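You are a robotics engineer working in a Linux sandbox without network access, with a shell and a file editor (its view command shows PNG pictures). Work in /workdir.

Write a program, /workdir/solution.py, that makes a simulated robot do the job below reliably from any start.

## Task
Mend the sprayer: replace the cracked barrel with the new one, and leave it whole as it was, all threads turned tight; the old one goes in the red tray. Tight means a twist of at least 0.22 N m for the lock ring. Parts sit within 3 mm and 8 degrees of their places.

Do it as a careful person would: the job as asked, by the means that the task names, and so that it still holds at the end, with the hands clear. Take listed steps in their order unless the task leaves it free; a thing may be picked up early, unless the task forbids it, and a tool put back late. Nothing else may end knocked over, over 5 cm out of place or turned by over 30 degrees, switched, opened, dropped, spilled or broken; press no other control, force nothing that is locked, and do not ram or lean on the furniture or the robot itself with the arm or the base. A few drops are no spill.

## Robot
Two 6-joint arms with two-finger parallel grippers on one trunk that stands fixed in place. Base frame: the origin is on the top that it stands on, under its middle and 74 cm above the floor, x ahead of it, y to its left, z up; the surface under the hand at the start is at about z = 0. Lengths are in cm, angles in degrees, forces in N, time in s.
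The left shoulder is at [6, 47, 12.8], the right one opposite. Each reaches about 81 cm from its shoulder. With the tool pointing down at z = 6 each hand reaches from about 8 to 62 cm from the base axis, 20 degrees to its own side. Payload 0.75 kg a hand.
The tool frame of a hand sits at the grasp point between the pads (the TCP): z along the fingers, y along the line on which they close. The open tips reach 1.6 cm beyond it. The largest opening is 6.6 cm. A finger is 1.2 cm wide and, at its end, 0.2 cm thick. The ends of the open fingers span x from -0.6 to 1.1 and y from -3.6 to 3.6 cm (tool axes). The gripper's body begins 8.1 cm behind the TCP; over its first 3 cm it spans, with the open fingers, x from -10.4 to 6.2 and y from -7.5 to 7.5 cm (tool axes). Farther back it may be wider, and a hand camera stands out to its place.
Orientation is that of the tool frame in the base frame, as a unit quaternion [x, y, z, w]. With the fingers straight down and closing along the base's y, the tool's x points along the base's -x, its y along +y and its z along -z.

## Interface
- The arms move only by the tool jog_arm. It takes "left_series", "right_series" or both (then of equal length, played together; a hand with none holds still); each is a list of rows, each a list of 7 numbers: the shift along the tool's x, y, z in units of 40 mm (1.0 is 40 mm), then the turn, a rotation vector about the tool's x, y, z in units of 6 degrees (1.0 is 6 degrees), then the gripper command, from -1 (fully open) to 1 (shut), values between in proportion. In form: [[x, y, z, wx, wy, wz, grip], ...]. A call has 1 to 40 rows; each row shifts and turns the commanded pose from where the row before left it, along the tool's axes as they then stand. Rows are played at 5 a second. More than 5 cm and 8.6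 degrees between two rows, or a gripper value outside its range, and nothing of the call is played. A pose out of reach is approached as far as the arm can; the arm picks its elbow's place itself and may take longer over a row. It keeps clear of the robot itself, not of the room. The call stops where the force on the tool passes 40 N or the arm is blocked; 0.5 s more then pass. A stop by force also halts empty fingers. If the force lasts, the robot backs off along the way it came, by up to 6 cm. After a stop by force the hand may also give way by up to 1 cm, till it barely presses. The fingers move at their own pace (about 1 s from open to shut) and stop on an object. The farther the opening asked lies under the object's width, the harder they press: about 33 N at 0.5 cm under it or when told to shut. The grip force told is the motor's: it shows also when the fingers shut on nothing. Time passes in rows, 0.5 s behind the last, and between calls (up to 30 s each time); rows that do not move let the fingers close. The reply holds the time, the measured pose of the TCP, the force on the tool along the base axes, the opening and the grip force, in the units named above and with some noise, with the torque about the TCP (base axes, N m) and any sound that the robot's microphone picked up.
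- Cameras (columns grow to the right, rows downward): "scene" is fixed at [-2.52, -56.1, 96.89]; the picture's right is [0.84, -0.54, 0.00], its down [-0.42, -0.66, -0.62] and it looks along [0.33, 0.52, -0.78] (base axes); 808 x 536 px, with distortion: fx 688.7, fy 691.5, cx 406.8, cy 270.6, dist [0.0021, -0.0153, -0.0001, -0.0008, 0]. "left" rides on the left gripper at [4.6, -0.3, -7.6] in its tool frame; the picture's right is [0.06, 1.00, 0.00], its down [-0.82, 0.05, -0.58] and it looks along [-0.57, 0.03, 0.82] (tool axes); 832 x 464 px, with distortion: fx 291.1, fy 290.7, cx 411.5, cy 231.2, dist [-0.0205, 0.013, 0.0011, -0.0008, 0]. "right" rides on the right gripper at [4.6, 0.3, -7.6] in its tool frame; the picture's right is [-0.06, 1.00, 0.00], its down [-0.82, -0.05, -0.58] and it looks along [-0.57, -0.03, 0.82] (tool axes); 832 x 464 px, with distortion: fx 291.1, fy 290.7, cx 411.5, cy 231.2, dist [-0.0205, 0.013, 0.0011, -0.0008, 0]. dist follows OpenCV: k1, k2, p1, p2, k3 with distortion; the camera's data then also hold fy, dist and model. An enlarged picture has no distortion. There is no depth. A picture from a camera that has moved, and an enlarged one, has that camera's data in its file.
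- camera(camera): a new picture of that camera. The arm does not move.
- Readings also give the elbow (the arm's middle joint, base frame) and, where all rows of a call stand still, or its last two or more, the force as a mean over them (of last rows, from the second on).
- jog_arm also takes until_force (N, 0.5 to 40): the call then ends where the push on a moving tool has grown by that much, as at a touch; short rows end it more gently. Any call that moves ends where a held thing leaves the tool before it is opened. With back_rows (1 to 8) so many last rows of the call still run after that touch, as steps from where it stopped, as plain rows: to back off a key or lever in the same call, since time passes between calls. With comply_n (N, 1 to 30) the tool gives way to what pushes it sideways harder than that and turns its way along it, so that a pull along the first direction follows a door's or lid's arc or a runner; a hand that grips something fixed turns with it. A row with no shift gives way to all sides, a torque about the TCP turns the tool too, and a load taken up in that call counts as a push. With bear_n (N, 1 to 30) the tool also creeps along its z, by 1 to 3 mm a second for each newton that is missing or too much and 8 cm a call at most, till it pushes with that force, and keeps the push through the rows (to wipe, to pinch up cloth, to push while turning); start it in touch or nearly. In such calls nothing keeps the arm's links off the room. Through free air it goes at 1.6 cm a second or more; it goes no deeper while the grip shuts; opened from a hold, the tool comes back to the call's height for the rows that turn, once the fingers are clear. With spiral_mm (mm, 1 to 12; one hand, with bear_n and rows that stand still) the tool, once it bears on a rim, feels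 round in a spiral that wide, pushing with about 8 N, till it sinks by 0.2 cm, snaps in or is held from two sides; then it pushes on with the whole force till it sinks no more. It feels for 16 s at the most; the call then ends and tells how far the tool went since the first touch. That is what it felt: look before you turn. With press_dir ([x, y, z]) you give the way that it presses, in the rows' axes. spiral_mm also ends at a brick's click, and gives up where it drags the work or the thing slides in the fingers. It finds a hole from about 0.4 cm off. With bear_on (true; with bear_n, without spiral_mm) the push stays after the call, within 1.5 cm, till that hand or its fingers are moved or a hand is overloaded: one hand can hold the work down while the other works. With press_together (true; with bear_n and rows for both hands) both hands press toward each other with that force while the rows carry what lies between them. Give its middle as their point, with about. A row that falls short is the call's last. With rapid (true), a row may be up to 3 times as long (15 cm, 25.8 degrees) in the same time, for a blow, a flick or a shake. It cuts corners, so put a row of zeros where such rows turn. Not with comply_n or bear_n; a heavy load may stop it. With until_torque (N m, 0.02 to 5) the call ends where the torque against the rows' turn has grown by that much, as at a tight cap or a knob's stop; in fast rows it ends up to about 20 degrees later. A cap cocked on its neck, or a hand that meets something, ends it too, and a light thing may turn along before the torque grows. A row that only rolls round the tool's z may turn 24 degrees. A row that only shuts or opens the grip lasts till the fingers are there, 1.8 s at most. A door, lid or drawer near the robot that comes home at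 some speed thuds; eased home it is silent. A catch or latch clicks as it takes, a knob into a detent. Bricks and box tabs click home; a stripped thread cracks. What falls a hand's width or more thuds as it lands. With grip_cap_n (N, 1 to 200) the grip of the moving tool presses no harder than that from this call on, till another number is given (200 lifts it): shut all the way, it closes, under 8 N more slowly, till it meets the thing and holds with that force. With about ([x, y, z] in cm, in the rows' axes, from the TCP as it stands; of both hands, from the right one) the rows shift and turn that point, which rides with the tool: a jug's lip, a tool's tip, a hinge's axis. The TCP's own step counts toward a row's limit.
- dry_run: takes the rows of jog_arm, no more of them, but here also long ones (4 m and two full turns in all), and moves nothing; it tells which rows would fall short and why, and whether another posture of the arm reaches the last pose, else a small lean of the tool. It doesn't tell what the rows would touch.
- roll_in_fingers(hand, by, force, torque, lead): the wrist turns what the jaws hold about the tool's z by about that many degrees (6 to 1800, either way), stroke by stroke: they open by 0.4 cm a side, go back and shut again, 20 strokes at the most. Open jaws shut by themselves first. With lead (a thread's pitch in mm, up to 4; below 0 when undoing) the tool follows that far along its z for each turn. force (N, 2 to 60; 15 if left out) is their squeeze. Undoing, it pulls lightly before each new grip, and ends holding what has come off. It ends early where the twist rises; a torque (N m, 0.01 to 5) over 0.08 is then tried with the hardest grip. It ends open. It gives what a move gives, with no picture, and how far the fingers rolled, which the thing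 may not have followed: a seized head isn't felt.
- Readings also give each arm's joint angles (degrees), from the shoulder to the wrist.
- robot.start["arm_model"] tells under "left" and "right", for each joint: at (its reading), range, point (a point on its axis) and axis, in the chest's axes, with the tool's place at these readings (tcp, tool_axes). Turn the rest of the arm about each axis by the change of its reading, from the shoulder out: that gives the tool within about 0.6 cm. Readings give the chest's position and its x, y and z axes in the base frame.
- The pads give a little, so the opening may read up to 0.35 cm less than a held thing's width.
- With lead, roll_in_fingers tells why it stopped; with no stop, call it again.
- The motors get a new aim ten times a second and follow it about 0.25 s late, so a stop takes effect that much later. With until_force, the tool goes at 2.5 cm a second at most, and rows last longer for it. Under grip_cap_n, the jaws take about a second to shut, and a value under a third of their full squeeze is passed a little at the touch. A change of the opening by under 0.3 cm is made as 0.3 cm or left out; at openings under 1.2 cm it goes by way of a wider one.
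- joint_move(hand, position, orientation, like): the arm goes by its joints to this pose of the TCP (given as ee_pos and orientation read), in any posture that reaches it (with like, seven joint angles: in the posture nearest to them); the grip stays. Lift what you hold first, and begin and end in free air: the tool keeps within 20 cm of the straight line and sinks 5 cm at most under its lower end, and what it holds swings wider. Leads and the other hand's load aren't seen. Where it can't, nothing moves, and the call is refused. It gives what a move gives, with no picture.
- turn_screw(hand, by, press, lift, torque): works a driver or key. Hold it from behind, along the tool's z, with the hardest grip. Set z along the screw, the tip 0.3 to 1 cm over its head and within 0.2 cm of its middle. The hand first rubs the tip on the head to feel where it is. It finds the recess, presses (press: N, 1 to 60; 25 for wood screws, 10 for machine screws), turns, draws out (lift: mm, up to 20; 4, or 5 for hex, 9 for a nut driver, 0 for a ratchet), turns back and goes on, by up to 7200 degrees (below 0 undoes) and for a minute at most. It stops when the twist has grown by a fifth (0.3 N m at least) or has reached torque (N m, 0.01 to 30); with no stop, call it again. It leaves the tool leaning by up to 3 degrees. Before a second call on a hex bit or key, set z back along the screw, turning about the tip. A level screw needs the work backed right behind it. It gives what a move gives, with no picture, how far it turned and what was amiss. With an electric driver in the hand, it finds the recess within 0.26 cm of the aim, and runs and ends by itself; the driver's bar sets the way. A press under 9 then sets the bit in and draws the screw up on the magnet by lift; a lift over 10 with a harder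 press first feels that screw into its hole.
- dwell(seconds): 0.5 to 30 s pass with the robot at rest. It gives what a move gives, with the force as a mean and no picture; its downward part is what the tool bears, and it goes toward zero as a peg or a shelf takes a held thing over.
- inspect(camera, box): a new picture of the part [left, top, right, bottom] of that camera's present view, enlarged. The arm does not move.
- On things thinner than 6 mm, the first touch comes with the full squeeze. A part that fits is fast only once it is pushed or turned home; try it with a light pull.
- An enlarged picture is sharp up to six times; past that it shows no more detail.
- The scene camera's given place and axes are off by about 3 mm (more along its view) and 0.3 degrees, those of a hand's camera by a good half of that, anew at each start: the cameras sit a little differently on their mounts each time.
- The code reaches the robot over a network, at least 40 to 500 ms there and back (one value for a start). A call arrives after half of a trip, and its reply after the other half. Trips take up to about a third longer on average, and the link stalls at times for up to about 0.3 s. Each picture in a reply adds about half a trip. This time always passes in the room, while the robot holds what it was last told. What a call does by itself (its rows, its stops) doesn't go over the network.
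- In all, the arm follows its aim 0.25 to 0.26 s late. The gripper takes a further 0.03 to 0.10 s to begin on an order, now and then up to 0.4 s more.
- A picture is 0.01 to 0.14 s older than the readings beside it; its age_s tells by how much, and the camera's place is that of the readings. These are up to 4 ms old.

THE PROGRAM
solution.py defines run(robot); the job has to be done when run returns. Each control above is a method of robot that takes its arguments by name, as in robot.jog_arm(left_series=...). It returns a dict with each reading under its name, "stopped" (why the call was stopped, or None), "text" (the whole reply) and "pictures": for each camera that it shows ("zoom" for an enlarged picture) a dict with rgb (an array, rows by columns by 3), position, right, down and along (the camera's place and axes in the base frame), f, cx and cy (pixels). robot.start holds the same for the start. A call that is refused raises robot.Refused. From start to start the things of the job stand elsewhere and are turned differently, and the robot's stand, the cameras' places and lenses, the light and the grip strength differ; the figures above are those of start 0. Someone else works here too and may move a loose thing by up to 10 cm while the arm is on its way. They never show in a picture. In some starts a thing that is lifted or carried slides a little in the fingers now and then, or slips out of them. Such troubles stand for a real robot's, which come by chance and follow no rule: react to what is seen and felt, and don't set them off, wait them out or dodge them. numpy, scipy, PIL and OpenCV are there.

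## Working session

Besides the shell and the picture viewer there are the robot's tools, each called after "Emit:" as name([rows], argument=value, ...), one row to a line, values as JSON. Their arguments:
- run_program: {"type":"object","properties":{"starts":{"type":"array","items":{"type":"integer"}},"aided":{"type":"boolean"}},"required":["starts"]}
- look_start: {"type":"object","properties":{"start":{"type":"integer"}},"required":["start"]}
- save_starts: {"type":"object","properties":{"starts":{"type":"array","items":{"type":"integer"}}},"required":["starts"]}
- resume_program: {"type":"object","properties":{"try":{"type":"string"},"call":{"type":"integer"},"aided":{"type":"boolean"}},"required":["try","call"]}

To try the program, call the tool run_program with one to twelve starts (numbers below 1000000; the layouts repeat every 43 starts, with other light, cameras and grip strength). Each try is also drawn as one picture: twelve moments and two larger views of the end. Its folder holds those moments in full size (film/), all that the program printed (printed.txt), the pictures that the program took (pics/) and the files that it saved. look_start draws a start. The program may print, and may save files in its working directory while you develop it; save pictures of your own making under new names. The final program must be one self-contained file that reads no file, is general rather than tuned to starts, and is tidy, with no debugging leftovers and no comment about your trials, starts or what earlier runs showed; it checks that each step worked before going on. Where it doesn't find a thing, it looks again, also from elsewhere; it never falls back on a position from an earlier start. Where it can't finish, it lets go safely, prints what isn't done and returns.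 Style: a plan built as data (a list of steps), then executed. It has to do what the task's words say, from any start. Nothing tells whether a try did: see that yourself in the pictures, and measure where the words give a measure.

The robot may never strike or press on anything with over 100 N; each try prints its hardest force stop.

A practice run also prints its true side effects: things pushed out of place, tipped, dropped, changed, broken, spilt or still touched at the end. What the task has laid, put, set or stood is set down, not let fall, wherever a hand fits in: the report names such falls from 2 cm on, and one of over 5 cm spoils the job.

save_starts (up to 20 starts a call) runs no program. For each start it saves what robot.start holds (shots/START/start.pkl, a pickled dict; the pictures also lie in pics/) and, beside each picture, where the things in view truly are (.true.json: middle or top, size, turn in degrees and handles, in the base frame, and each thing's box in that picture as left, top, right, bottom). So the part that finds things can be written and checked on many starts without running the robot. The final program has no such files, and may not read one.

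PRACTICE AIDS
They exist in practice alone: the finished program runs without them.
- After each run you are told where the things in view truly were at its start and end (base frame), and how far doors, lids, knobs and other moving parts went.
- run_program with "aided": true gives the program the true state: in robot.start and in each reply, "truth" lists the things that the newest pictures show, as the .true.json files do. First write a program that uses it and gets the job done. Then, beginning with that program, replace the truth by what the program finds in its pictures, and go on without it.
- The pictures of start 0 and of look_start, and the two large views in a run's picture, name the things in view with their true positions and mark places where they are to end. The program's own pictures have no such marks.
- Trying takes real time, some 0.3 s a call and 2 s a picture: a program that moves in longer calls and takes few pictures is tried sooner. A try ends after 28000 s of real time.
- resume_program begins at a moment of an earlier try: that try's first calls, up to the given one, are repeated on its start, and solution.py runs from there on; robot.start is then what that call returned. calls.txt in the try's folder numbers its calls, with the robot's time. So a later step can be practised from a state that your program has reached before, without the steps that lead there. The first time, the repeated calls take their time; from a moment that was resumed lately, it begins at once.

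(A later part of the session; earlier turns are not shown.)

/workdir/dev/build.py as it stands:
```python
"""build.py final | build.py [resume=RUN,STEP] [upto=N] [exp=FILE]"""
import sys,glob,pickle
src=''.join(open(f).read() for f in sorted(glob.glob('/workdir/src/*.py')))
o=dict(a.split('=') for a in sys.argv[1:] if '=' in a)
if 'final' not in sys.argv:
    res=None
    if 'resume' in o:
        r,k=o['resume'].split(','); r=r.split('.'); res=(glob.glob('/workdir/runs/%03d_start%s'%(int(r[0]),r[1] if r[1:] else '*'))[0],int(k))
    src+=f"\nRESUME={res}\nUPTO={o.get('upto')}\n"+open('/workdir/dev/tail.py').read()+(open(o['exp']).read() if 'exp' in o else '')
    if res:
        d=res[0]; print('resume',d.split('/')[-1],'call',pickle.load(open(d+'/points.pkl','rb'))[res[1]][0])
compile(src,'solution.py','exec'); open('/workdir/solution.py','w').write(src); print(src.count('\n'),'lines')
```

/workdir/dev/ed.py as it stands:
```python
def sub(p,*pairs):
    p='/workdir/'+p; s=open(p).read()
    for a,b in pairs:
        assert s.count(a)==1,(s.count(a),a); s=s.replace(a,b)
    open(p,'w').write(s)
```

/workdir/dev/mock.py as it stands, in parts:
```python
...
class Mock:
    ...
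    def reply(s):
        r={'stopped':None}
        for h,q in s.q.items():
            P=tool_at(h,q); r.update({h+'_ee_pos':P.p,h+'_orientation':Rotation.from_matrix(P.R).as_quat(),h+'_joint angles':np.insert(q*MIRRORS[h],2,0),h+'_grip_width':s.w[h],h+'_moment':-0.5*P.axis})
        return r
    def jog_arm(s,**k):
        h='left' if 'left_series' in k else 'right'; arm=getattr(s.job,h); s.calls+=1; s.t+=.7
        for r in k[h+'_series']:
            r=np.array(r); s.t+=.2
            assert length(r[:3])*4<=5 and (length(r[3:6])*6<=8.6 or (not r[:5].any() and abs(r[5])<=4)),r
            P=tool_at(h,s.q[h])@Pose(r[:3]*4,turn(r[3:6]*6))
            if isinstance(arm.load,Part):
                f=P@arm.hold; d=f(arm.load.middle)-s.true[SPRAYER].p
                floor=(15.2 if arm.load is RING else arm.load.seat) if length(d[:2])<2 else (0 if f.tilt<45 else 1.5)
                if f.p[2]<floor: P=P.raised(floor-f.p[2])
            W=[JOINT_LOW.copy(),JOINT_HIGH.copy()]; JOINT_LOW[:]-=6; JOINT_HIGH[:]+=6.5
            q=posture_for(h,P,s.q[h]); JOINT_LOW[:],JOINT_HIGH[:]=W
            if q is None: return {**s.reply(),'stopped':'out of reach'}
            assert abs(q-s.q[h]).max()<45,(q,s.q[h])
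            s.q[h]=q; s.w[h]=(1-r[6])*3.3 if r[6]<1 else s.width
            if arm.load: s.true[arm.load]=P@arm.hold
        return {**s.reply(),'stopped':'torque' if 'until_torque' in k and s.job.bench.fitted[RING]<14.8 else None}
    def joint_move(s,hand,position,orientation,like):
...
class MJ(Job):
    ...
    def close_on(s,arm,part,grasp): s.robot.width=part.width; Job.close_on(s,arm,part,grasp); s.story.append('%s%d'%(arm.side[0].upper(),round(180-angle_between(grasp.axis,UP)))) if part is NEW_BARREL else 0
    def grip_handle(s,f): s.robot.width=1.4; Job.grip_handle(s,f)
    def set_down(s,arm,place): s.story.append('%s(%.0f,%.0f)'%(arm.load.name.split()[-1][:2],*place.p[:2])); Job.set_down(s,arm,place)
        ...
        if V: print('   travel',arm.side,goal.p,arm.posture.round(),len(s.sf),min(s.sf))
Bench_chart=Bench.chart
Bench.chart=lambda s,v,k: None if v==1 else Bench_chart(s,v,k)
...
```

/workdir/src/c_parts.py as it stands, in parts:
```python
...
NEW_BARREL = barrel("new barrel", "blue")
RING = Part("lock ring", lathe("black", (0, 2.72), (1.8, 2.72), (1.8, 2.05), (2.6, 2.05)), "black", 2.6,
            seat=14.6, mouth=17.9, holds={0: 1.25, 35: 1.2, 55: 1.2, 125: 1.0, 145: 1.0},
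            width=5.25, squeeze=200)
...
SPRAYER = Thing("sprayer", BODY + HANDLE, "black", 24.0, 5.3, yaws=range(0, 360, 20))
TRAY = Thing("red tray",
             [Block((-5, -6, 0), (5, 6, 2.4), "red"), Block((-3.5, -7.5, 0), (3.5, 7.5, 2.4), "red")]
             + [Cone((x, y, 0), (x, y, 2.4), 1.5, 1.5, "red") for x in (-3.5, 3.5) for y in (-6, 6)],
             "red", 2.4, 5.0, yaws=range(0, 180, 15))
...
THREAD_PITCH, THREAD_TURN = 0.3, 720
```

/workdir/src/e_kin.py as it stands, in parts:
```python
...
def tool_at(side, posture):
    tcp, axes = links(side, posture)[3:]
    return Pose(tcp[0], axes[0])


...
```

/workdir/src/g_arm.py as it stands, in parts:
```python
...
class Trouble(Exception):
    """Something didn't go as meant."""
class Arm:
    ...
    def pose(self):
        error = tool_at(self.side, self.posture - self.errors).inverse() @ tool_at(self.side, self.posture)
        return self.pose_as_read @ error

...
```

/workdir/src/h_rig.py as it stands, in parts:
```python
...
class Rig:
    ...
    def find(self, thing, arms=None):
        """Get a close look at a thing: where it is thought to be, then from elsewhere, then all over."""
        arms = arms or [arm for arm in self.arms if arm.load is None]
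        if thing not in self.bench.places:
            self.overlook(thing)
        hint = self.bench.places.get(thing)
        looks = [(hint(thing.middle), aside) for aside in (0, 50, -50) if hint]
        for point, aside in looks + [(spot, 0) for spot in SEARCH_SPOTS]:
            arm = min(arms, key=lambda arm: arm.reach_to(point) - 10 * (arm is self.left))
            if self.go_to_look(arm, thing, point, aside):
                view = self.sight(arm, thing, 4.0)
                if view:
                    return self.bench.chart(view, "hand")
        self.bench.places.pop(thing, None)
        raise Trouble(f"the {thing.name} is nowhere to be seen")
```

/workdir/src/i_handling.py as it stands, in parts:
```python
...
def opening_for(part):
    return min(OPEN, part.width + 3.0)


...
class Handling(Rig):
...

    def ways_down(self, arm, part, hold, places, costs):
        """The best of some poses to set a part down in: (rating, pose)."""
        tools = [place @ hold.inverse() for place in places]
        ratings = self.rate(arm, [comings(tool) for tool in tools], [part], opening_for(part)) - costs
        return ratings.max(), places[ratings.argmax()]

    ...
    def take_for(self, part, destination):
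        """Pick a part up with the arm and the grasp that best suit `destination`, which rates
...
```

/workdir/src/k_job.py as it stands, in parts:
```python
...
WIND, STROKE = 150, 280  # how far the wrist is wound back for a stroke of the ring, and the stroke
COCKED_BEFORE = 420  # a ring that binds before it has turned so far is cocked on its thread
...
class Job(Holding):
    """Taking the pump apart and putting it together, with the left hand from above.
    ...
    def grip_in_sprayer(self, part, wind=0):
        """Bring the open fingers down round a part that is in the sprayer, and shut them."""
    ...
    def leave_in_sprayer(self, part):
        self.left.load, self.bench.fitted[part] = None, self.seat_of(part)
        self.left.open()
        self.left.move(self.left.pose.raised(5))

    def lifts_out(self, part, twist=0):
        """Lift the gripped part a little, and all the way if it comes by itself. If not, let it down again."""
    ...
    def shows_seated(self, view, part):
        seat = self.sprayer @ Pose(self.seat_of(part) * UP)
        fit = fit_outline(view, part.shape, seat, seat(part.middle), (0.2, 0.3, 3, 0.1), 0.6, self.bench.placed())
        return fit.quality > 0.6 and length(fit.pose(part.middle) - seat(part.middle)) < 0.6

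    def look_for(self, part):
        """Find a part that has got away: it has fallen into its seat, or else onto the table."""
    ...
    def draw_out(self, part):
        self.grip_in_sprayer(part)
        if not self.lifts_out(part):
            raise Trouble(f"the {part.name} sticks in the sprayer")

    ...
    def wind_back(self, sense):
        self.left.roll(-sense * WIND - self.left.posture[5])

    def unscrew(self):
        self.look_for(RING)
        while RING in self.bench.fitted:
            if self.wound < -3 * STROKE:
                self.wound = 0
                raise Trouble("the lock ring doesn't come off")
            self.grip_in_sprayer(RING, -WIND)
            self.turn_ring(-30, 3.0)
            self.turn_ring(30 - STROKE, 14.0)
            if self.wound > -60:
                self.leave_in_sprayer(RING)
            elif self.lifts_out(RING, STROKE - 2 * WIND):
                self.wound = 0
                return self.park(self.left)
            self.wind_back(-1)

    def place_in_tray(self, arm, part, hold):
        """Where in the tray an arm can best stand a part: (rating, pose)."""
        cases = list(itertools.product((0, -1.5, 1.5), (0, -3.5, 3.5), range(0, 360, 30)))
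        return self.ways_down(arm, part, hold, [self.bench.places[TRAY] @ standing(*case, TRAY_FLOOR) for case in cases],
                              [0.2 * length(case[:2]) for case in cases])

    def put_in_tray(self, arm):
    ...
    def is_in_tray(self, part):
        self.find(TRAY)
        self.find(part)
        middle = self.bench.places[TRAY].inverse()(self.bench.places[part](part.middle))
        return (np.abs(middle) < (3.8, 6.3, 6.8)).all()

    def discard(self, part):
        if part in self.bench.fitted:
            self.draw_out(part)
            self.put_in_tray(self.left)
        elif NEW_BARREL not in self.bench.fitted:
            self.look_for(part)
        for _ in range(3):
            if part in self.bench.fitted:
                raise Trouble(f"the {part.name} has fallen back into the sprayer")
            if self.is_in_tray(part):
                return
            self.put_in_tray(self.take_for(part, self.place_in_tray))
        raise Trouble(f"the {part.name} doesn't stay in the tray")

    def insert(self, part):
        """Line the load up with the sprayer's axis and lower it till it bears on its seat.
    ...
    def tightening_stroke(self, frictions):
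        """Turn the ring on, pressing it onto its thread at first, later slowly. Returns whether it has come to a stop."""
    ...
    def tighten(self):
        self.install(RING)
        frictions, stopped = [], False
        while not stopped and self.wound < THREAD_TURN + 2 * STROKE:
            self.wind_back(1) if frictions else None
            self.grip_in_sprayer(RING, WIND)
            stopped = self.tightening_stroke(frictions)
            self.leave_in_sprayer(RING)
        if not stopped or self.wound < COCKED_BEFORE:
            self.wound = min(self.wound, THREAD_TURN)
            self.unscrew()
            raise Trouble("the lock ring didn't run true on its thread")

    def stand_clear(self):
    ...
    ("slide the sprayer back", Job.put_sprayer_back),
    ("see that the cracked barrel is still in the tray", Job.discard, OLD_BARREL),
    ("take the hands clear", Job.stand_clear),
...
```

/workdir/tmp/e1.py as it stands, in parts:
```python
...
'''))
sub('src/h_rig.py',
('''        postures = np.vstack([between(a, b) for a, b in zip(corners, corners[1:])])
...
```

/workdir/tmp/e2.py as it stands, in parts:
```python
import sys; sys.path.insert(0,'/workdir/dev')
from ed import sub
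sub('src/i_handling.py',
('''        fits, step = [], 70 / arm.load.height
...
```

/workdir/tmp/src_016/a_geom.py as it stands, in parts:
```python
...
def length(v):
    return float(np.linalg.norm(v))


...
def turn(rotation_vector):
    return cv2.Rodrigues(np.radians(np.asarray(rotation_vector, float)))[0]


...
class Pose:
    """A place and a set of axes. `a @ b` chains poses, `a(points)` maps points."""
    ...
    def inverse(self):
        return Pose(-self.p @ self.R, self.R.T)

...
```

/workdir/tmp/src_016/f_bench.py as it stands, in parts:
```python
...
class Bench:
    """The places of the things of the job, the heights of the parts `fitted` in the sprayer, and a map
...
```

```bash
cd /workdir; python3 - <<'EOF'
import sys; sys.path.insert(0,'/workdir/dev')
from ed import sub
sub('src/k_job.py',
('''            elif self.lifts_out(RING, STROKE - 2 * WIND):
                self.wound = 0
                return''','''            elif self.lifts_out(RING, STROKE - 2 * WIND):
                return'''),
('''    def discard(self, part):
        if part in self.bench.fitted:
            self.draw_out(part)
            self.put_in_tray(self.left)
        elif NEW_BARREL not in self.bench.fitted:
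            self.look_for(part)
        for _ in range(3):
            if part in self.bench.fitted:
                raise Trouble(f"the {part.name} has fallen back into the sprayer")
            if self.is_in_tray(part):
                return
            self.put_in_tray(self.take_for(part, self.place_in_tray))
        raise Trouble(f"the {part.name} doesn't stay in the tray")
''','''    def keep_in_tray(self, part):
        for _ in range(3):
            if self.is_in_tray(part):
                return
            self.put_in_tray(self.take_for(part, self.place_in_tray))
        raise Trouble(f"the {part.name} doesn't stay in the tray")

    def discard(self, part):
        self.look_for(part)
        if part in self.bench.fitted:
            self.draw_out(part)
            self.put_in_tray(self.left)
        self.keep_in_tray(part)
'''),
('''        frictions, stopped = [], False
        while not stopped and self.wound < THREAD_TURN + 2 * STROKE:
            self.wind_back(1) if frictions else None
            self.grip_in_sprayer(RING, WIND)
            stopped = self.tightening_stroke(frictions)
            self.leave_in_sprayer(RING)
        if not stopped or self.wound < COCKED_BEFORE:
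            self.wound = min(self.wound, THREAD_TURN)
            self.unscrew()
            raise Trouble("the lock ring didn't run true on its thread")
''','''        self.wound, frictions = max(self.wound, 0), []
        while self.wound < THREAD_TURN + 2 * STROKE:
            self.grip_in_sprayer(RING, WIND)
            stopped = self.tightening_stroke(frictions)
            self.leave_in_sprayer(RING)
            if stopped and self.wound > COCKED_BEFORE:
                return
            if stopped:
                break
            self.wind_back(1)
        self.wound = min(self.wound, THREAD_TURN)
        self.unscrew()
        raise Trouble("the lock ring didn't run true on its thread")
'''),
('''still in the tray", Job.discard,''','''still in the tray", Job.keep_in_tray,'''))
sub('src/h_rig.py',
('''        self.bench.places.pop(thing, None)
        raise''','''        if isinstance(thing, Part):
            self.bench.places.pop(thing, None)
        raise'''))
sub('dev/mock.py',
("""            P=tool_at(h,s.q[h])@Pose(r[:3]*4,turn(r[3:6]*6))
""","""            P=tool_at(h,s.q[h])@Pose(r[:3]*4,turn(r[3:6]*6))
            if 'press_dir' in k: P=P@Pose(np.array(k['press_dir'])*.08*k['bear_n'])
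"""),
("if arm.load: s.true[arm.load]=P@arm.hold","if arm.load and arm.hold and (arm.load is not SPRAYER or r[6]==1): s.true[arm.load]=P@arm.hold"),
("'stopped':'torque' if 'until_torque' in k and s.job.bench.fitted[RING]<14.8 else None}","'stopped':'torque' if 'until_torque' in k and s.job.wound>700 else None}"),
("h+'_moment':-0.5*P.axis","h+'_moment':-(.6 if hasattr(s,'job') and s.job.wound>700 else .05)*P.axis"),
("def grip_handle(s,f): s.robot.width=1.4; Job.grip_handle(s,f)","def grip_handle(s): s.robot.width=1.4; Job.grip_handle(s); s.right.hold=s.right.pose.inverse()@s.robot.true[SPRAYER]\n    def shows_seated(s,v,p): return True"),
("Bench_chart=Bench.chart","Arm.camera_view=lambda s,p: 1\nJOINT_PLAY[:]=0\nBench_chart=Bench.chart"),
)
EOF
cd dev; (timeout 500 python3 mock.py "range(0,10)" > ../tmp/m1.txt 2>&1 &) ; timeout 500 python3 mock.py "range(10,20)" > ../tmp/m2.txt 2>&1; sleep 5; cat ../tmp/m1.txt ../tmp/m2.txt | cut -c1-250
```

```text
0 0  TROUBLE step 7 the left hand doesn't get to the tray | t216 calls101 pics35 jm0 cpu8 worst -0.3@3 | R15 ba(10,11) S(31,8)->W(28,13) r40 a0 p15 cu(12,23) pl(32,47) ri(14,1)
1 0  TROUBLE step 7 the left hand doesn't get to the tray | t222 calls100 pics35 jm0 cpu4 worst -0.3@7 | R25 ba(6,15) S(25,7)->W(24,11) r40 a-30 p15 cu(32,47) pl(28,59) ri(14,27)
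2 0  TROUBLE step 7 the left hand doesn't get to the tray | t221 calls105 pics35 jm0 cpu3 worst -0.1@6 | R15 ba(10,11) S(44,-8)->W(36,19) r41 a0 p15 cu(18,25) pl(44,35) ri(30,39)
3 0  TROUBLE step 7 the left hand doesn't get to the tray | t219 calls103 pics35 jm0 cpu5 worst -0.4@6 | R25 ba(6,15) S(34,-6)->W(22,9) r41 a-15 p15 cu(28,35) pl(20,27) ri(32,47)
4 0  TROUBLE step 7 the left hand doesn't get to the tray | t216 calls104 pics35 jm0 cpu3 worst -0.3@6 | R25 ba(36,7) S(23,-14)->W(10,5) r42 a0 p15 cu(22,25) pl(10,23) ri(34,21)
5 0  TROUBLE step 7 the left hand doesn't get to the tray | t220 calls101 pics35 jm0 cpu9 worst -0.3@3 | R55 ba(8,21) S(31,8)->W(22,9) r41 a-15 p15 cu(32,47) pl(36,17) ri(18,27)
6 0  TROUBLE step 7 the left hand doesn't get to the tray | t221 calls104 pics35 jm0 cpu3 worst -0.3@6 | L15 ba(26,31) S(23,-6)->W(14,7) r41 a-0 p15 cu(2,21) pl(16,25) ri(32,43)
7 0  TROUBLE step 7 the left hand doesn't get to the tray | t220 calls101 pics35 jm0 cpu3 worst -0.3@6 | L0 ba(6,21) S(23,3)->W(20,9) r40 a-0 p15 cu(34,17) pl(20,27) ri(32,49)
8 0  TROUBLE step 7 the left hand doesn't get to the tray | t233 calls103 pics35 jm0 cpu6 worst -0.4@4 | L15 ba(6,17) S(26,1)->W(22,9) r41 a-0 p15 cu(30,37) pl(30,25) ri(28,59)
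9 0  TROUBLE step 7 the left hand doesn't get to the tray | t221 calls101 pics35 jm0 cpu3 worst -0.3@6 | R25 ba(8,13) S(28,6)->W(26,11) r41 a-0 p15 cu(42,19) pl(16,25) ri(32,45)
10 0  TROUBLE step 7 the left hand doesn't get to the tray | t219 calls101 pics35 jm0 cpu4 worst -0.3@6 | L15 ba(6,21) S(23,1)->W(20,9) r40 a-15 p15 cu(34,39) pl(38,11) ri(32,51)
11 0  TROUBLE step 7 the left hand doesn't get to the tray | t268 calls121 pics39 jm0 cpu6 worst -0.4@2 | R0 ba(14,-1) L0 ba(18,25) S(20,-18)->W(8,9) r38 a15 p15 cu(30,19) pl(30,31) ri(28,59)
12 0  TROUBLE step 7 the left hand doesn't get to the tray | t225 calls104 pics35 jm0 cpu5 worst -0.4@3 | R0 ba(16,3) S(30,-7)->W(34,13) r44 a60 p15 cu(34,31) pl(36,43) ri(30,55)
13 0  TROUBLE step 7 the left hand doesn't get to the tray | t214 calls100 pics35 jm0 cpu4 worst -0.1@4 | R15 ba(10,11) S(28,10)->W(28,13) r40 a0 p15 cu(12,23) pl(32,45) ri(28,59)
14 0  TROUBLE step 7 the left hand doesn't get to the tray | t227 calls102 pics35 jm0 cpu8 worst -0.3@4 | R25 ba(4,15) S(27,-2)->W(22,9) r41 a0 p15 cu(28,35) pl(30,47) ri(26,63)
15 0  TROUBLE step 7 the left hand doesn't get to the tray | t239 calls103 pics35 jm0 cpu8 worst -0.3@7 | L25 ba(30,9) S(18,-1)->W(14,7) r41 a-60 p15 cu(6,23) pl(30,39) ri(28,59)
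16 0  TROUBLE step 7 the left hand doesn't get to the tray | t215 calls101 pics35 jm0 cpu6 worst -0.3@3 | R0 ba(16,3) S(35,8)->W(34,15) r43 a45 p15 cu(12,17) pl(36,41) ri(32,53)
17 0  TROUBLE step 7 the left hand doesn't get to the tray | t227 calls101 pics35 jm0 cpu6 worst -1.7@3 | R75 ba(30,19) S(24,-0)->W(22,9) r41 a0 p15 cu(28,33) pl(30,45) ri(28,59)
18 0  TROUBLE step 7 the left hand doesn't get to the tray | t230 calls104 pics35 jm0 cpu3 worst -0.2@4 | R25 ba(4,15) S(30,-5)->W(12,3) r44 a-0 p15 cu(26,31) pl(34,11) ri(32,43)
19 0  TROUBLE step 7 the left hand doesn't get to the tray | t191 calls87 pics31 jm0 cpu4 worst -0.1@6 | S(31,5)->W(28,13) r40 a-0 p15 cu(10,13) pl(32,43) ri(12,23)
```

```bash
cd /workdir; python3 - <<'EOF'
import sys; sys.path.insert(0,'/workdir/dev')
from ed import sub
sub('src/i_handling.py',
('''    def ways_down(self, arm, part, hold, places, costs):
        """The best of some poses to set a part down in: (rating, pose)."""''','''    def ways_down(self, arm, part, hold, places, costs, into=None):
        """The best of some poses to set a part down in: (rating, pose)."""'''),
('''for tool in tools], [part], opening_for(part)) - costs''','''for tool in tools], [part, into], opening_for(part)) - costs'''))
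sub('src/k_job.py',
('''[0.2 * length(case[:2]) for case in cases])''','''[0.2 * length(case[:2]) for case in cases], into=TRAY)'''))
EOF
cd dev; (timeout 500 python3 mock.py "range(0,10)" > ../tmp/m1.txt 2>&1 &) ; timeout 500 python3 mock.py "range(10,20)" > ../tmp/m2.txt 2>&1; sleep 5; cat ../tmp/m1.txt ../tmp/m2.txt | cut -c1-250
```

```text
0 0  TROUBLE step 13 the sprayer's handle has slipped | t442 calls212 pics70 jm0 cpu8 worst -0.4@9 | R15 ba(10,11) S(31,8)->W(28,13) r40 a0 p15 cu(12,23) pl(32,47) ri(14,1) ba(37,30) L0
1 0  TROUBLE step 13 the sprayer's handle has slipped | t452 calls211 pics70 jm0 cpu4 worst -0.4@12 | R25 ba(6,15) S(25,7)->W(24,11) r40 a-30 p15 cu(32,47) pl(28,59) ri(14,27) ba(31,33) L0
2 0  TROUBLE step 13 the sprayer's handle has slipped | t444 calls216 pics70 jm0 cpu7 worst -0.3@11 | R15 ba(10,11) S(44,-8)->W(36,19) r41 a0 p15 cu(18,25) pl(44,35) ri(30,39) ba(23,9) L0
3 0  TROUBLE step 13 the sprayer's handle has slipped | t448 calls214 pics70 jm0 cpu8 worst -0.4@6 | R25 ba(6,15) S(34,-6)->W(22,9) r41 a-15 p15 cu(28,35) pl(20,27) ri(32,47) ba(33,18) L0
4 0  TROUBLE step 13 the sprayer's handle has slipped | t448 calls215 pics70 jm0 cpu5 worst -0.4@11 | R25 ba(36,7) S(23,-14)->W(10,5) r42 a0 p15 cu(22,25) pl(10,23) ri(34,21) ba(22,10) L0
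5 0  TROUBLE step 13 the sprayer's handle has slipped | t447 calls212 pics70 jm0 cpu14 worst -0.4@7 | R55 ba(8,21) S(31,8)->W(22,9) r41 a-15 p15 cu(32,47) pl(36,17) ri(18,27) ba(33,31) L0
6 0  TROUBLE step 13 the sprayer's handle has slipped | t447 calls215 pics70 jm0 cpu6 worst -0.3@13 | L15 ba(26,31) S(23,-6)->W(14,7) r41 a-0 p15 cu(2,21) pl(16,25) ri(32,43) ba(28,16) L0
7 0  TROUBLE step 13 the sprayer's handle has slipped | t449 calls212 pics70 jm0 cpu6 worst -0.3@9 | L0 ba(6,21) S(23,3)->W(20,9) r40 a-0 p15 cu(34,17) pl(20,27) ri(32,49) ba(33,33) L0
10 0  TROUBLE step 13 the sprayer's handle has slipped | t451 calls212 pics70 jm0 cpu6 worst -0.3@6 | L15 ba(6,21) S(23,1)->W(20,9) r40 a-15 p15 cu(34,39) pl(38,11) ri(32,51) ba(32,25) L0
11 0  TROUBLE step 13 the sprayer's handle has slipped | t501 calls232 pics74 jm0 cpu7 worst -0.4@2 | R0 ba(14,-1) L0 ba(18,25) S(20,-18)->W(8,9) r38 a15 p15 cu(30,19) pl(30,31) ri(28,59) ba(22,8) L0
12 0  TROUBLE step 13 the sprayer's handle has slipped | t461 calls215 pics70 jm0 cpu6 worst -0.4@3 | R0 ba(16,3) S(30,-7)->W(34,13) r44 a60 p15 cu(34,31) pl(36,43) ri(30,55) ba(20,18) L0
13 0  TROUBLE step 13 the sprayer's handle has slipped | t444 calls211 pics70 jm0 cpu5 worst -0.3@9 | R15 ba(10,11) S(28,10)->W(28,13) r40 a0 p15 cu(12,23) pl(32,45) ri(28,59) ba(28,31) L0
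14 0  TROUBLE step 13 the sprayer's handle has slipped | t458 calls213 pics70 jm0 cpu7 worst -0.4@8 | R25 ba(4,15) S(27,-2)->W(22,9) r41 a0 p15 cu(28,35) pl(30,47) ri(26,63) ba(18,25) L0
15 0  TROUBLE step 13 the sprayer's handle has slipped | t473 calls214 pics70 jm0 cpu8 worst -0.4@7 | L25 ba(30,9) S(18,-1)->W(14,7) r41 a-60 p15 cu(6,23) pl(30,39) ri(28,59) ba(25,22) L0
16 0  TROUBLE step 13 the sprayer's handle has slipped | t451 calls212 pics70 jm0 cpu6 worst -0.3@3 | R0 ba(16,3) S(35,8)->W(34,15) r43 a45 p15 cu(12,17) pl(36,41) ri(32,53) ba(27,28) L0
17 0  TROUBLE step 13 the sprayer's handle has slipped | t463 calls212 pics70 jm0 cpu7 worst -1.7@3 | R75 ba(30,19) S(24,-0)->W(22,9) r41 a0 p15 cu(28,33) pl(30,45) ri(28,59) ba(14,23) L0
18 0  TROUBLE step 13 the sprayer's handle has slipped | t457 calls215 pics70 jm0 cpu4 worst -0.3@11 | R25 ba(4,15) S(30,-5)->W(12,3) r44 a-0 p15 cu(26,31) pl(34,11) ri(32,43) ba(20,16) L0
19 0  TROUBLE step 13 the sprayer's handle has slipped | t419 calls198 pics66 jm0 cpu6 worst -0.1@13 | S(31,5)->W(28,13) r40 a-0 p15 cu(10,13) pl(32,43) ri(12,23) ba(24,30) L0
```

```bash
cd /workdir; pkill -f mock.py; python3 - <<'EOF'
import sys; sys.path.insert(0,'/workdir/dev')
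from ed import sub
sub('dev/mock.py',("if r[6]<1 else s.width","if r[6]<1 else s.width if s.w[h]>4.9 or s.w[h]>s.width+2 else s.w[h]"))
EOF
python3 dev/build.py
```

```text
1883 lines
```

Emit:
run_program(starts=[0,1,2,3,4,5,6,7,8,9,10,11], aided=true)

```text
start 0: the program ran to its end; ended at 61 s after 25 calls; force stops 0; side effects: hs barrel is still touched; picture: runs/018_start0/film.png
truly, at the start (base frame, cm): hand sprayer middle [31.4, 7.7, 7.9], turned -76.0 degrees; barrel middle [23.5, -10.9, 5.3], turned 38.0 degrees; dosing cup middle [31.4, 7.8, 18.5], turned -76.0 degrees; lock ring middle [31.4, 7.8, 15.9], turned -76.0 degrees; scrap top [37.3, 30.0, 0.4], turned -123.0 degrees; trap bucket middle [34.4, -40.0, 4.3], turned -90.0 degrees; lure basket middle [28.9, -57.5, 2.2], turned -90.0 degrees; red tray middle [37.3, 30.0, 1.2], turned -123.0 degrees; trap funnel middle [27.9, -25.0, 2.2], turned -90.0 degrees; leaflet middle [61.5, -40.0, 13.3], turned -90.0 degrees; trap roof middle [43.4, -25.0, 0.9], turned -90.0 degrees; leaflet middle [60.1, 5.3, 13.3], turned -91.0 degrees
truly, at the end (base frame, cm): hand sprayer middle [31.4, 7.7, 7.9], turned -76.0 degrees; barrel middle [10.7, 10.9, 10.9], turned 128.0 degrees; dosing cup middle [31.4, 7.8, 18.5], turned -76.0 degrees; lock ring middle [31.4, 7.8, 15.9], turned -76.0 degrees; scrap top [37.3, 30.0, 0.4], turned -123.0 degrees; red tray middle [37.3, 30.0, 1.2], turned -123.0 degrees; trap funnel middle [27.9, -25.0, 2.2], turned -90.0 degrees
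 [ 0.02 -0.05  0.17] 0.3
 18   45.7    locate new barrel q0.75 s1.00 [ 23.29 -10.74   5.1 ] y-0.1 t0.1 TRUE [23.5, -10.9, 5.3] y38 t0
 21   51.5    settle R 2 calls off [-0.02 -0.01 -0.08] 0.3
 22   53.3    shut R [200] None [ 23.16 -10.76  10.69] w2.81 F[-1.2 -3.9  2.8] tw-0.05 q6 78.0
 23   55.6   park R
 24   60.1    travel R <[10.   10.94 15.06] y-90 t165.0> off [ 0.29 -0.11  1.08] 1.3 q [86. 37. 49.  0. 78. -4.]
Traceback (most recent call last):
  File "solution.py", line 1878, in run
    carry_out(job, [(st[0], marked(k, st[1]), *st[2:]) for k, st in enumerate(PLAN)][first:UPTO])
    ~~~~~~~~~^^^^^^^^^^^^^^^^^^^^^^^^^^^^^^^^^^^^^^^^^^^^^^^^^^^^^^^^^^^^^^^^^^^^^^^^^^^^^^^^^^^^
  File "solution.py", line 1748, in carry_out
    action(job, *arguments)
    ~~~~~~^^^^^^^^^^^^^^^^^
  File "solution.py", line 1875, in g
    return getattr(job, action.__name__)(*a) if action.__name__ != 'g' else action(job, *a)
           ~~~~~~~~~~~~~~~~~~~~~~~~~~~~~^^^^
  File "solution.py", line 1809, in g
    try: r = f(self, *a, **k)
             ~^^^^^^^^^^^^^^^
  File "solution.py", line 1303, in bring
    self.park(self.take_for(part, self.parking))
    ~~~~~~~~~^^^^^^^^^^^^^^^^^^^^^^^^^^^^^^^^^^^
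  File "solution.py", line 1809, in g
    try: r = f(self, *a, **k)
             ~^^^^^^^^^^^^^^^
  File "solution.py", line 1287, in park
    self.check_hold(arm, self.view(arm))
    ~~~~~~~~~~~~~~~^^^^^^^^^^^^^^^^^^^^^
  File "solution.py", line 1814, in g
    if after: after(self, r, _S.robot.n - n, *a, **k)
              ~~~~~^^^^^^^^^^^^^^^^^^^^^^^^^^^^^^^^^^
  File "solution.py", line 1841, in _hold
    _p('hold', 'q%.2f s%.2f /%d' % (b.quality, b.share, len(F)), 'foot', arm.hold.p, 'axis', arm.hold.axis * 57.3, 'mid', _mid(arm.load, arm.load_pose), _tr(arm.load), 'h %.2f' % s.load_height())
                                                                                                                                                                                   ~~~~~~~~~~~~~^^
  File "solution.py", line 1469, in load_height
    return (self.sprayer.inverse() @ self.left.load_pose).p[2]
                                     ^^^^^^^^^^^^^^^^^^^
  File "solution.py", line 820, in load_pose
    return self.pose @ self.hold
           ~~~~~~~~~~^~~~~~~~~~~
  File "solution.py", line 66, in __matmul__
    return Pose(self(other.p), self.R @ other.R)
                     ^^^^^^^
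AttributeError: 'NoneType' object has no attribute 'p'

 25   60.1  END real 82 s cpu 14 s

start 1: the program ran to its end; ended at 445 s after 204 calls; force stops 2, the hardest at 40 N; side effects: none; picture: runs/018_start1/film.png
truly, at the start (base frame, cm): hand sprayer middle [25.2, 6.7, 7.9], turned -67.0 degrees; barrel middle [23.5, -9.2, 5.3], turned 162.0 degrees; dosing cup middle [25.2, 6.8, 18.5], turned -67.0 degrees; lock ring middle [25.2, 6.8, 15.9], turned -67.0 degrees; scrap top [31.3, 32.6, 0.4], turned -97.0 degrees; trap bucket middle [34.4, -40.0, 4.3], turned -90.0 degrees; lure basket middle [28.9, -57.5, 2.2], turned -90.0 degrees; red tray middle [31.3, 32.6, 1.2], turned -97.0 degrees; trap funnel middle [27.9, -25.0, 2.2], turned -90.0 degrees; leaflet middle [58.5, 15.3, 13.3], turned -99.0 degrees; leaflet middle [61.5, -40.0, 13.3], turned -90.0 degrees; trap roof middle [43.4, -25.0, 0.9], turned -90.0 degrees
truly, at the end (base frame, cm): hand sprayer middle [22.7, 4.8, 7.9], turned -5.0 degrees; barrel middle [22.1, 4.8, 19.1], turned -135.0 degrees; pump plunger middle [7.1, 12.8, 4.5], turned -93.0 degrees; dosing cup middle [31.6, 46.4, 2.1], turned -33.0 degrees; lock ring middle [27.8, 58.5, 1.3], turned 15.0 degrees; cracked barrel middle [31.4, 32.9, 5.7], turned -40.0 degrees; scrap top [31.3, 32.6, 0.4], turned -97.0 degrees; trap bucket middle [34.4, -40.0, 4.3], turned -90.0 degrees; lure basket middle [28.9, -57.5, 2.2], turned -90.0 degrees; red tray middle [31.3, 32.6, 1.2], turned -97.0 degrees; trap funnel middle [27.9, -25.0, 2.2], turned -90.0 degrees; leaflet middle [61.5, -40.0, 13.3], turned -90.0 degrees; trap roof middle [43.4, -25.0, 0.9], turned -90.0 degrees
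r the stop); the commanded pose is now the measured one
193  417.6  recover
194  418.6     NOTE jog_arm ['stops so far: 2, the hardest at 40 N']
195  418.6   park L
196  422.2       NOTE jog_arm ['stops so far: 2, the hardest at 40 N', 'stopped in row 7 (left hand): the held thing left the tool; the commanded pose is now the measured one']
196  422.2     TROUBLE the left arm was stopped: stopped in row 7 (left hand): the held thing left the tool; the commanded pose is now the measured one
put in the new barrel: the left arm was stopped: stopped in row 7 (left hand): the held thing left the tool; the commanded pose is now the measured one
196  422.2  recover
197  424.0      NOTE jog_arm ['stops so far: 2, the hardest at 40 N']
197  424.0   open L [] None [17.54 24.2  25.81] w6.59 F[-1.5  3.8 -2. ] tw0.09 q6 0.1
197  424.0  === STEP 8 put in the new barrel real 653 s
197  424.0  look_for new barrel
198  426.0      NOTE jog_arm ['stops so far: 2, the hardest at 40 N']
198  426.0   travel L <[25.05 11.38 24.2 ] y115 t179.6> off [-0.25  0.03  0.14] 0.4 q [-62.   9.  76.  -0.  96.   3.]
199  426.0    hunt sprayer q0.37 s0.63 <[25.07 16.75  0.17] y-80 t1.5> 3.3s
199  426.0   locate sprayer q0.37 s0.63 [24.93 16.51  8.06] y-79.6 t1.5 TRUE [23.2, 12.0, 9.3] y-73 t30
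199  426.0   TROUBLE the left hand's camera doesn't find the sprayer
put in the new barrel: the left hand's camera doesn't find the sprayer
199  426.0  give_up
199  426.0   recover
200  431.2       NOTE jog_arm ['stops so far: 2, the hardest at 40 N']
200  431.2    open L [] None [24.88 11.3  24.34] w6.59 F[-3.4  6.5 -1.8] tw0.01 q6 2.7
200  431.2   let_go_of_sprayer
201  432.6       NOTE jog_arm ['stops so far: 2, the hardest at 40 N']
201  432.6    open R [5.00] None [25.26  5.46 14.31] w4.97 F[0.3 0.  1.5] tw0.01 q6 24.8
202  435.1      NOTE jog_arm ['stops so far: 2, the hardest at 40 N']
203  438.3      NOTE jog_arm ['stops so far: 2, the hardest at 40 N']
203  438.3   travel L <[29. 47. 33.] y180 t180.0> off [ 0.44  0.36 -0.38] 0.9 q [  1. -21.  92.  -1. 109.   2.]
204  444.7      NOTE jog_arm ['stops so far: 2, the hardest at 40 N']
204  444.7   travel R <[ 29. -47.  33.] y180 t180.0> off [ 0.07 -0.33 -0.57] 1.5 q [ -2. -21.  93.   1. 109.  -2.]
not done: put in the new barrel; put on the lock ring; turn the lock ring tight; put in the plunger; put on the dosing cup; slide the sprayer back; see that the cracked barrel is still in the tray; take the hands clear
204  444.7  END real 673 s cpu 32 s

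start 2: the program ran to its end; ended at 45 s after 24 calls; force stops 0; side effects: hs barrel is still touched; picture: runs/018_start2/film.png
truly, at the start (base frame, cm): hand sprayer middle [43.6, -7.6, 7.9], turned -82.0 degrees; barrel middle [30.2, -14.0, 5.8], turned -79.0 degrees; dosing cup middle [43.5, -7.5, 18.5], turned -82.0 degrees; lock ring middle [43.5, -7.5, 15.9], turned -82.0 degrees; scrap top [23.0, 8.6, 0.4], turned 1.0 degrees; trap funnel middle [27.9, -35.0, 2.2], turned -90.0 degrees; trap roof middle [43.4, -35.0, 0.9], turned -90.0 degrees; trap bucket middle [34.4, -50.0, 4.3], turned -90.0 degrees; red tray middle [23.0, 8.6, 1.2], turned 1.0 degrees; leaflet middle [61.3, 2.0, 13.3], turned -90.0 degrees
truly, at the end (base frame, cm): hand sprayer middle [43.6, -7.6, 7.9], turned -82.0 degrees; barrel middle [12.1, 10.2, 10.9], turned 13.0 degrees; dosing cup middle [43.5, -7.5, 18.5], turned -82.0 degrees; lock ring middle [43.5, -7.5, 15.9], turned -82.0 degrees; scrap top [23.0, 8.6, 0.4], turned 1.0 degrees; red tray middle [23.0, 8.6, 1.2], turned 1.0 degrees
ff [ 0.04 -0.03  0.06] 0.4
 18   35.0    locate new barrel q0.68 s1.00 [ 29.33 -13.3    5.39] y-0.0 t1.2 TRUE [30.2, -14.0, 5.8] y-79 t0
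 20   37.5    settle R 1 calls off [-0.08 -0.01 -0.11] 0.3
 21   38.9    shut R [200] None [ 29.23 -13.3   11.05] w2.77 F[1.2 3.5 8.4] tw-0.07 q6 68.5
 22   40.7   park R
 23   45.2    travel R <[10.   10.94 15.06] y-90 t165.0> off [ 0.65 -0.11  1.03] 1.7 q [85. 36. 50. -0. 78. -4.]
Traceback (most recent call last):
  File "solution.py", line 1878, in run
    carry_out(job, [(st[0], marked(k, st[1]), *st[2:]) for k, st in enumerate(PLAN)][first:UPTO])
    ~~~~~~~~~^^^^^^^^^^^^^^^^^^^^^^^^^^^^^^^^^^^^^^^^^^^^^^^^^^^^^^^^^^^^^^^^^^^^^^^^^^^^^^^^^^^^
  File "solution.py", line 1748, in carry_out
    action(job, *arguments)
    ~~~~~~^^^^^^^^^^^^^^^^^
  File "solution.py", line 1875, in g
    return getattr(job, action.__name__)(*a) if action.__name__ != 'g' else action(job, *a)
           ~~~~~~~~~~~~~~~~~~~~~~~~~~~~~^^^^
  File "solution.py", line 1809, in g
    try: r = f(self, *a, **k)
             ~^^^^^^^^^^^^^^^
  File "solution.py", line 1303, in bring
    self.park(self.take_for(part, self.parking))
    ~~~~~~~~~^^^^^^^^^^^^^^^^^^^^^^^^^^^^^^^^^^^
  File "solution.py", line 1809, in g
    try: r = f(self, *a, **k)
             ~^^^^^^^^^^^^^^^
  File "solution.py", line 1287, in park
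    self.check_hold(arm, self.view(arm))
    ~~~~~~~~~~~~~~~^^^^^^^^^^^^^^^^^^^^^
  File "solution.py", line 1814, in g
    if after: after(self, r, _S.robot.n - n, *a, **k)
              ~~~~~^^^^^^^^^^^^^^^^^^^^^^^^^^^^^^^^^^
  File "solution.py", line 1841, in _hold
    _p('hold', 'q%.2f s%.2f /%d' % (b.quality, b.share, len(F)), 'foot', arm.hold.p, 'axis', arm.hold.axis * 57.3, 'mid', _mid(arm.load, arm.load_pose), _tr(arm.load), 'h %.2f' % s.load_height())
                                                                                                                                                                                   ~~~~~~~~~~~~~^^
  File "solution.py", line 1469, in load_height
    return (self.sprayer.inverse() @ self.left.load_pose).p[2]
                                     ^^^^^^^^^^^^^^^^^^^
  File "solution.py", line 820, in load_pose
    return self.pose @ self.hold
           ~~~~~~~~~~^~~~~~~~~~~
  File "solution.py", line 66, in __matmul__
    return Pose(self(other.p), self.R @ other.R)
                     ^^^^^^^
AttributeError: 'NoneType' object has no attribute 'p'

 24   45.2  END real 80 s cpu 13 s

start 3: the program ran to its end; ended at 58 s after 24 calls; force stops 0; side effects: hs barrel is still touched; picture: runs/018_start3/film.png
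truly, at the start (base frame, cm): hand sprayer middle [34.5, -6.0, 7.9], turned -83.0 degrees; barrel middle [20.7, -16.7, 5.3], turned -68.0 degrees; dosing cup middle [34.5, -5.8, 18.5], turned -83.0 degrees; lock ring middle [34.5, -5.8, 15.9], turned -83.0 degrees; scrap top [32.7, 18.4, 0.4], turned -116.0 degrees; trap funnel middle [27.9, -40.0, 2.2], turned -90.0 degrees; leaflet middle [58.8, -8.2, 13.3], turned -82.0 degrees; trap roof middle [43.4, -40.0, 0.9], turned -90.0 degrees; red tray middle [32.7, 18.4, 1.2], turned -116.0 degrees; leaflet middle [62.5, 51.0, 69.3], turned -90.0 degrees
truly, at the end (base frame, cm): hand sprayer middle [34.5, -6.0, 7.9], turned -83.0 degrees; barrel middle [6.2, 14.5, 10.2], turned 22.0 degrees; dosing cup middle [34.5, -5.8, 18.5], turned -83.0 degrees; lock ring middle [34.5, -5.8, 15.9], turned -83.0 degrees; scrap top [32.7, 18.4, 0.4], turned -116.0 degrees; red tray middle [32.7, 18.4, 1.2], turned -116.0 degrees
 off [ 0.1  -0.12 -0.04] 0.3
 18   44.3    locate new barrel q0.87 s1.00 [ 20.79 -16.63   5.15] y0.0 t0.2 TRUE [20.7, -16.7, 5.3] y-68 t0
 20   48.4    settle R 1 calls off [ 0.06 -0.04  0.09] 0.6
 21   50.4    shut R [200] None [ 20.69 -16.72  10.97] w2.82 F[0.1 2.9 6. ] tw0.01 q6 92.8
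 22   52.6   park R
 23   57.0    travel R <[ 6.   14.8  15.14] y-90 t155.0> off [ 0.37 -0.2   0.77] 0.9 q [90. 38. 50. -1. 67.  1.]
Traceback (most recent call last):
  File "solution.py", line 1878, in run
    carry_out(job, [(st[0], marked(k, st[1]), *st[2:]) for k, st in enumerate(PLAN)][first:UPTO])
    ~~~~~~~~~^^^^^^^^^^^^^^^^^^^^^^^^^^^^^^^^^^^^^^^^^^^^^^^^^^^^^^^^^^^^^^^^^^^^^^^^^^^^^^^^^^^^
  File "solution.py", line 1748, in carry_out
    action(job, *arguments)
    ~~~~~~^^^^^^^^^^^^^^^^^
  File "solution.py", line 1875, in g
    return getattr(job, action.__name__)(*a) if action.__name__ != 'g' else action(job, *a)
           ~~~~~~~~~~~~~~~~~~~~~~~~~~~~~^^^^
  File "solution.py", line 1809, in g
    try: r = f(self, *a, **k)
             ~^^^^^^^^^^^^^^^
  File "solution.py", line 1303, in bring
    self.park(self.take_for(part, self.parking))
    ~~~~~~~~~^^^^^^^^^^^^^^^^^^^^^^^^^^^^^^^^^^^
  File "solution.py", line 1809, in g
    try: r = f(self, *a, **k)
             ~^^^^^^^^^^^^^^^
  File "solution.py", line 1287, in park
    self.check_hold(arm, self.view(arm))
    ~~~~~~~~~~~~~~~^^^^^^^^^^^^^^^^^^^^^
  File "solution.py", line 1814, in g
    if after: after(self, r, _S.robot.n - n, *a, **k)
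              ~~~~~^^^^^^^^^^^^^^^^^^^^^^^^^^^^^^^^^^
  File "solution.py", line 1841, in _hold
    _p('hold', 'q%.2f s%.2f /%d' % (b.quality, b.share, len(F)), 'foot', arm.hold.p, 'axis', arm.hold.axis * 57.3, 'mid', _mid(arm.load, arm.load_pose), _tr(arm.load), 'h %.2f' % s.load_height())
                                                                                                                                                                                   ~~~~~~~~~~~~~^^
  File "solution.py", line 1469, in load_height
    return (self.sprayer.inverse() @ self.left.load_pose).p[2]
                                     ^^^^^^^^^^^^^^^^^^^
  File "solution.py", line 820, in load_pose
    return self.pose @ self.hold
           ~~~~~~~~~~^~~~~~~~~~~
  File "solution.py", line 66, in __matmul__
    return Pose(self(other.p), self.R @ other.R)
                     ^^^^^^^
AttributeError: 'NoneType' object has no attribute 'p'

 24   57.0  END real 77 s cpu 13 s

start 4: the program ran to its end; ended at 398 s after 200 calls; force stops 2, the hardest at 40 N; side effects: none; picture: runs/018_start4/film.png
truly, at the start (base frame, cm): hand sprayer middle [23.2, -13.6, 7.9], turned -69.0 degrees; barrel middle [37.1, -16.9, 5.3], turned -42.0 degrees; dosing cup middle [23.1, -13.5, 18.5], turned -69.0 degrees; lock ring middle [23.1, -13.5, 15.9], turned -69.0 degrees; scrap top [31.7, 7.3, 0.4], turned -112.0 degrees; trap funnel middle [27.9, -50.0, 2.2], turned -90.0 degrees; trap roof middle [43.4, -50.0, 0.9], turned -90.0 degrees; trap bucket middle [34.4, -65.0, 4.3], turned -90.0 degrees
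truly, at the end (base frame, cm): hand sprayer middle [9.5, 17.0, 5.4], turned -155.0 degrees; barrel middle [6.3, 27.4, 3.3], turned -167.0 degrees; pump plunger middle [33.9, 31.9, 4.5], turned -20.0 degrees; dosing cup middle [36.1, 19.7, 2.1], turned -51.0 degrees; cracked barrel middle [33.7, 6.5, 5.7], turned -34.0 degrees; scrap top [33.9, 6.5, 0.4], turned -102.0 degrees; trap funnel middle [27.9, -50.0, 2.2], turned -90.0 degrees; trap bucket middle [34.4, -65.0, 4.3], turned -90.0 degrees; trap roof middle [43.4, -50.0, 0.9], turned -90.0 degrees; leaflet middle [61.5, -65.0, 13.3], turned -90.0 degrees
 so far: 2, the hardest at 40 N']
190  373.9  === STEP 8 put in the new barrel real 618 s
190  373.9  look_for new barrel
191  375.9      NOTE jog_arm ['stops so far: 2, the hardest at 40 N']
191  375.9   travel L <[13.54  6.24 24.09] y105 t179.5> off [ 0.19  0.36 -0.23] 0.5 q [-80.  10.  74.   1.  95.  -4.]
192  375.9    hunt sprayer q0.41 s0.82 <[ 48.4  -38.98  -0.08] y-32 t1.0> 2.7s
192  375.9   locate sprayer q0.41 s0.82 [ 48.5  -39.18   7.82] y-32.2 t1.0 TRUE [19.4, 7.5, 9.3] y-110 t35
192  375.9   TROUBLE the left hand's camera doesn't find the sprayer
put in the new barrel: the left hand's camera doesn't find the sprayer
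192  375.9  recover
193  379.8      NOTE jog_arm ['stops so far: 2, the hardest at 40 N']
193  379.8   open L [] None [13.75  6.51 23.9 ] w6.60 F[-0.8  9.3 -3.3] tw-0.00 q6 -4.3
193  379.8  === STEP 8 put in the new barrel real 626 s
193  379.8  look_for new barrel
194  380.6      NOTE jog_arm ['stops so far: 2, the hardest at 40 N']
194  380.6   travel L <[13.54  6.24 24.09] y105 t179.5> off [ 0.12 -0.01 -0.  ] 0.2 q [-80.  11.  74.   1.  95.  -4.]
195  380.6    hunt sprayer q0.39 s0.73 <[19.05  7.11  1.14] y-43 t0.5> 4.2s
195  380.6   locate sprayer q0.39 s0.73 [19.09  7.08  9.05] y-42.9 t0.5 TRUE [19.4, 7.5, 9.3] y-110 t35
195  380.6   TROUBLE the left hand's camera doesn't find the sprayer
put in the new barrel: the left hand's camera doesn't find the sprayer
195  380.6  give_up
195  380.6   recover
196  385.7       NOTE jog_arm ['stops so far: 2, the hardest at 40 N']
196  385.7    open L [] None [13.66  6.09 24.09] w6.60 F[-1.   8.6 -3.3] tw-0.01 q6 -4.3
196  385.7   let_go_of_sprayer
197  386.9       NOTE jog_arm ['stops so far: 2, the hardest at 40 N']
197  386.9    open R [5.00] None [15.95  0.85 13.96] w5.01 F[ 0.9 -0.3 -0.8] tw-0.06 q6 -146.6
198  389.1      NOTE jog_arm ['stops so far: 2, the hardest at 40 N']
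199  392.7      NOTE jog_arm ['stops so far: 2, the hardest at 40 N']
199  392.7   travel L <[29. 47. 33.] y180 t180.0> off [ 0.09  0.07 -0.41] 0.9 q [  1. -21.  92.  -1. 109.   0.]
200  397.6      NOTE jog_arm ['stops so far: 2, the hardest at 40 N']
200  397.6   travel R <[ 29. -47.  33.] y180 t180.0> off [-0.14 -0.17 -0.64] 2.0 q [ -2. -21.  93.   2. 109.  -1.]
not done: put in the new barrel; put on the lock ring; turn the lock ring tight; put in the plunger; put on the dosing cup; slide the sprayer back; see that the cracked barrel is still in the tray; take the hands clear
200  397.6  END real 642 s cpu 35 s

start 5: the program ran to its end; ended at 523 s after 244 calls; force stops 1, the hardest at 47 N; side effects: none; picture: runs/018_start5/film.png
truly, at the start (base frame, cm): hand sprayer middle [31.3, 7.9, 7.9], turned -83.0 degrees; barrel middle [18.1, -6.4, 1.8], turned -87.0 degrees; dosing cup middle [31.3, 8.0, 18.5], turned -83.0 degrees; lock ring middle [31.3, 8.0, 15.9], turned -83.0 degrees; scrap top [32.6, 30.6, 0.4], turned -64.0 degrees; trap bucket middle [29.4, -40.0, 4.3], turned -90.0 degrees; red tray middle [32.6, 30.6, 1.2], turned -64.0 degrees; lure basket middle [23.9, -57.5, 2.2], turned -90.0 degrees; leaflet middle [54.6, 21.3, 13.3], turned -85.0 degrees; leaflet middle [56.5, -40.0, 13.3], turned -90.0 degrees; trap funnel middle [22.9, -25.0, 2.2], turned -90.0 degrees; trap roof middle [38.4, -25.0, 0.9], turned -90.0 degrees
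truly, at the end (base frame, cm): hand sprayer middle [22.6, 12.3, 7.9], turned -77.0 degrees; barrel middle [22.9, 12.4, 18.6], turned 82.0 degrees; pump plunger middle [32.0, 44.8, 4.5], turned -26.0 degrees; dosing cup middle [12.0, 22.7, 2.1], turned -87.0 degrees; lock ring middle [28.3, 58.5, 1.3], turned -30.0 degrees; cracked barrel middle [32.7, 30.6, 5.7], turned -59.0 degrees; scrap top [32.6, 30.6, 0.4], turned -64.0 degrees; leaflet middle [56.5, -40.0, 13.3], turned -90.0 degrees; red tray middle [32.6, 30.6, 1.2], turned -64.0 degrees; trap roof middle [38.4, -25.0, 0.9], turned -90.0 degrees; leaflet middle [54.6, 21.3, 13.3], turned -85.0 degrees; trap funnel middle [22.9, -25.0, 2.2], turned -90.0 degrees; trap bucket middle [29.4, -40.0, 4.3], turned -90.0 degrees
after the stop); the commanded pose is now the measured one']
236  506.4     TROUBLE the left arm was stopped: stopped in row 9 (right hand): the force on the tool passed its limit at 47 N (the readings are from after the stop); the commanded pose is now the measured one
put in the new barrel: the left arm was stopped: stopped in row 9 (right hand): the force on the tool passed its limit at 47 N (the readings are from after the stop); the commanded pose is now the measured one
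236  506.4  recover
237  507.3      NOTE jog_arm ['stops so far: 1, the hardest at 47 N']
237  507.3   open L [] None [20.78 20.   23.7 ] w6.59 F[-2.9  7.  -1.9] tw0.03 q6 4.4
237  507.3  === STEP 8 put in the new barrel real 760 s
237  507.3  look_for new barrel
238  508.8      NOTE jog_arm ['stops so far: 1, the hardest at 47 N']
238  508.8   travel L <[26.65 12.71 24.15] y133 t180.0> off [-0.13 -0.38 -0.03] 1.0 q [-59.   9.  77.  -1.  95. -11.]
239  508.8    hunt sprayer q0.48 s0.36 <[50.67 20.17 -0.36] y38 t1.8> 2.5s
239  508.8   locate sprayer q0.48 s0.36 [50.57 20.38  7.54] y38.4 t1.8 TRUE [22.4, 14.8, 9.1] y-73 t23
239  508.8   TROUBLE the left hand's camera doesn't find the sprayer
put in the new barrel: the left hand's camera doesn't find the sprayer
239  508.8  give_up
239  508.8   recover
240  512.8       NOTE jog_arm ['stops so far: 1, the hardest at 47 N']
240  512.8    open L [] None [26.64 12.27 24.15] w6.57 F[-4.7  6.8 -4.9] tw-0.01 q6 -11.6
240  512.8   let_go_of_sprayer
241  514.1       NOTE jog_arm ['stops so far: 1, the hardest at 47 N']
241  514.1    open R [5.00] None [25.02  7.   12.97] w4.99 F[-0.5 -0.3 -5.5] tw0.08 q6 43.8
242  516.4      NOTE jog_arm ['stops so far: 1, the hardest at 47 N']
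243  519.5      NOTE jog_arm ['stops so far: 1, the hardest at 47 N']
243  519.5   travel L <[29. 47. 33.] y180 t180.0> off [ 0.25  0.04 -0.23] 0.7 q [  1. -21.  92.  -1. 109.   1.]
244  523.3      NOTE jog_arm ["right hand out of reach, approached as far as the arm can: row 14 (row 14: the arm can't take that pose from this posture; short by 2.2 cm and 5.0 degrees)", 'stops so far: 1, the hardest at 47 N']
244  523.3   travel R <[ 29. -47.  33.] y180 t180.0> off [21.93 29.35  1.8 ] 89.3 q [ 33.  -3. 103. -67.  -0.  58.]
not done: put in the new barrel; put on the lock ring; turn the lock ring tight; put in the plunger; put on the dosing cup; slide the sprayer back; see that the cracked barrel is still in the tray; take the hands clear
244  523.3  END real 773 s cpu 47 s

start 6: the program ran to its end; ended at 604 s after 309 calls; force stops 0; side effects: none; picture: runs/018_start6/film.png
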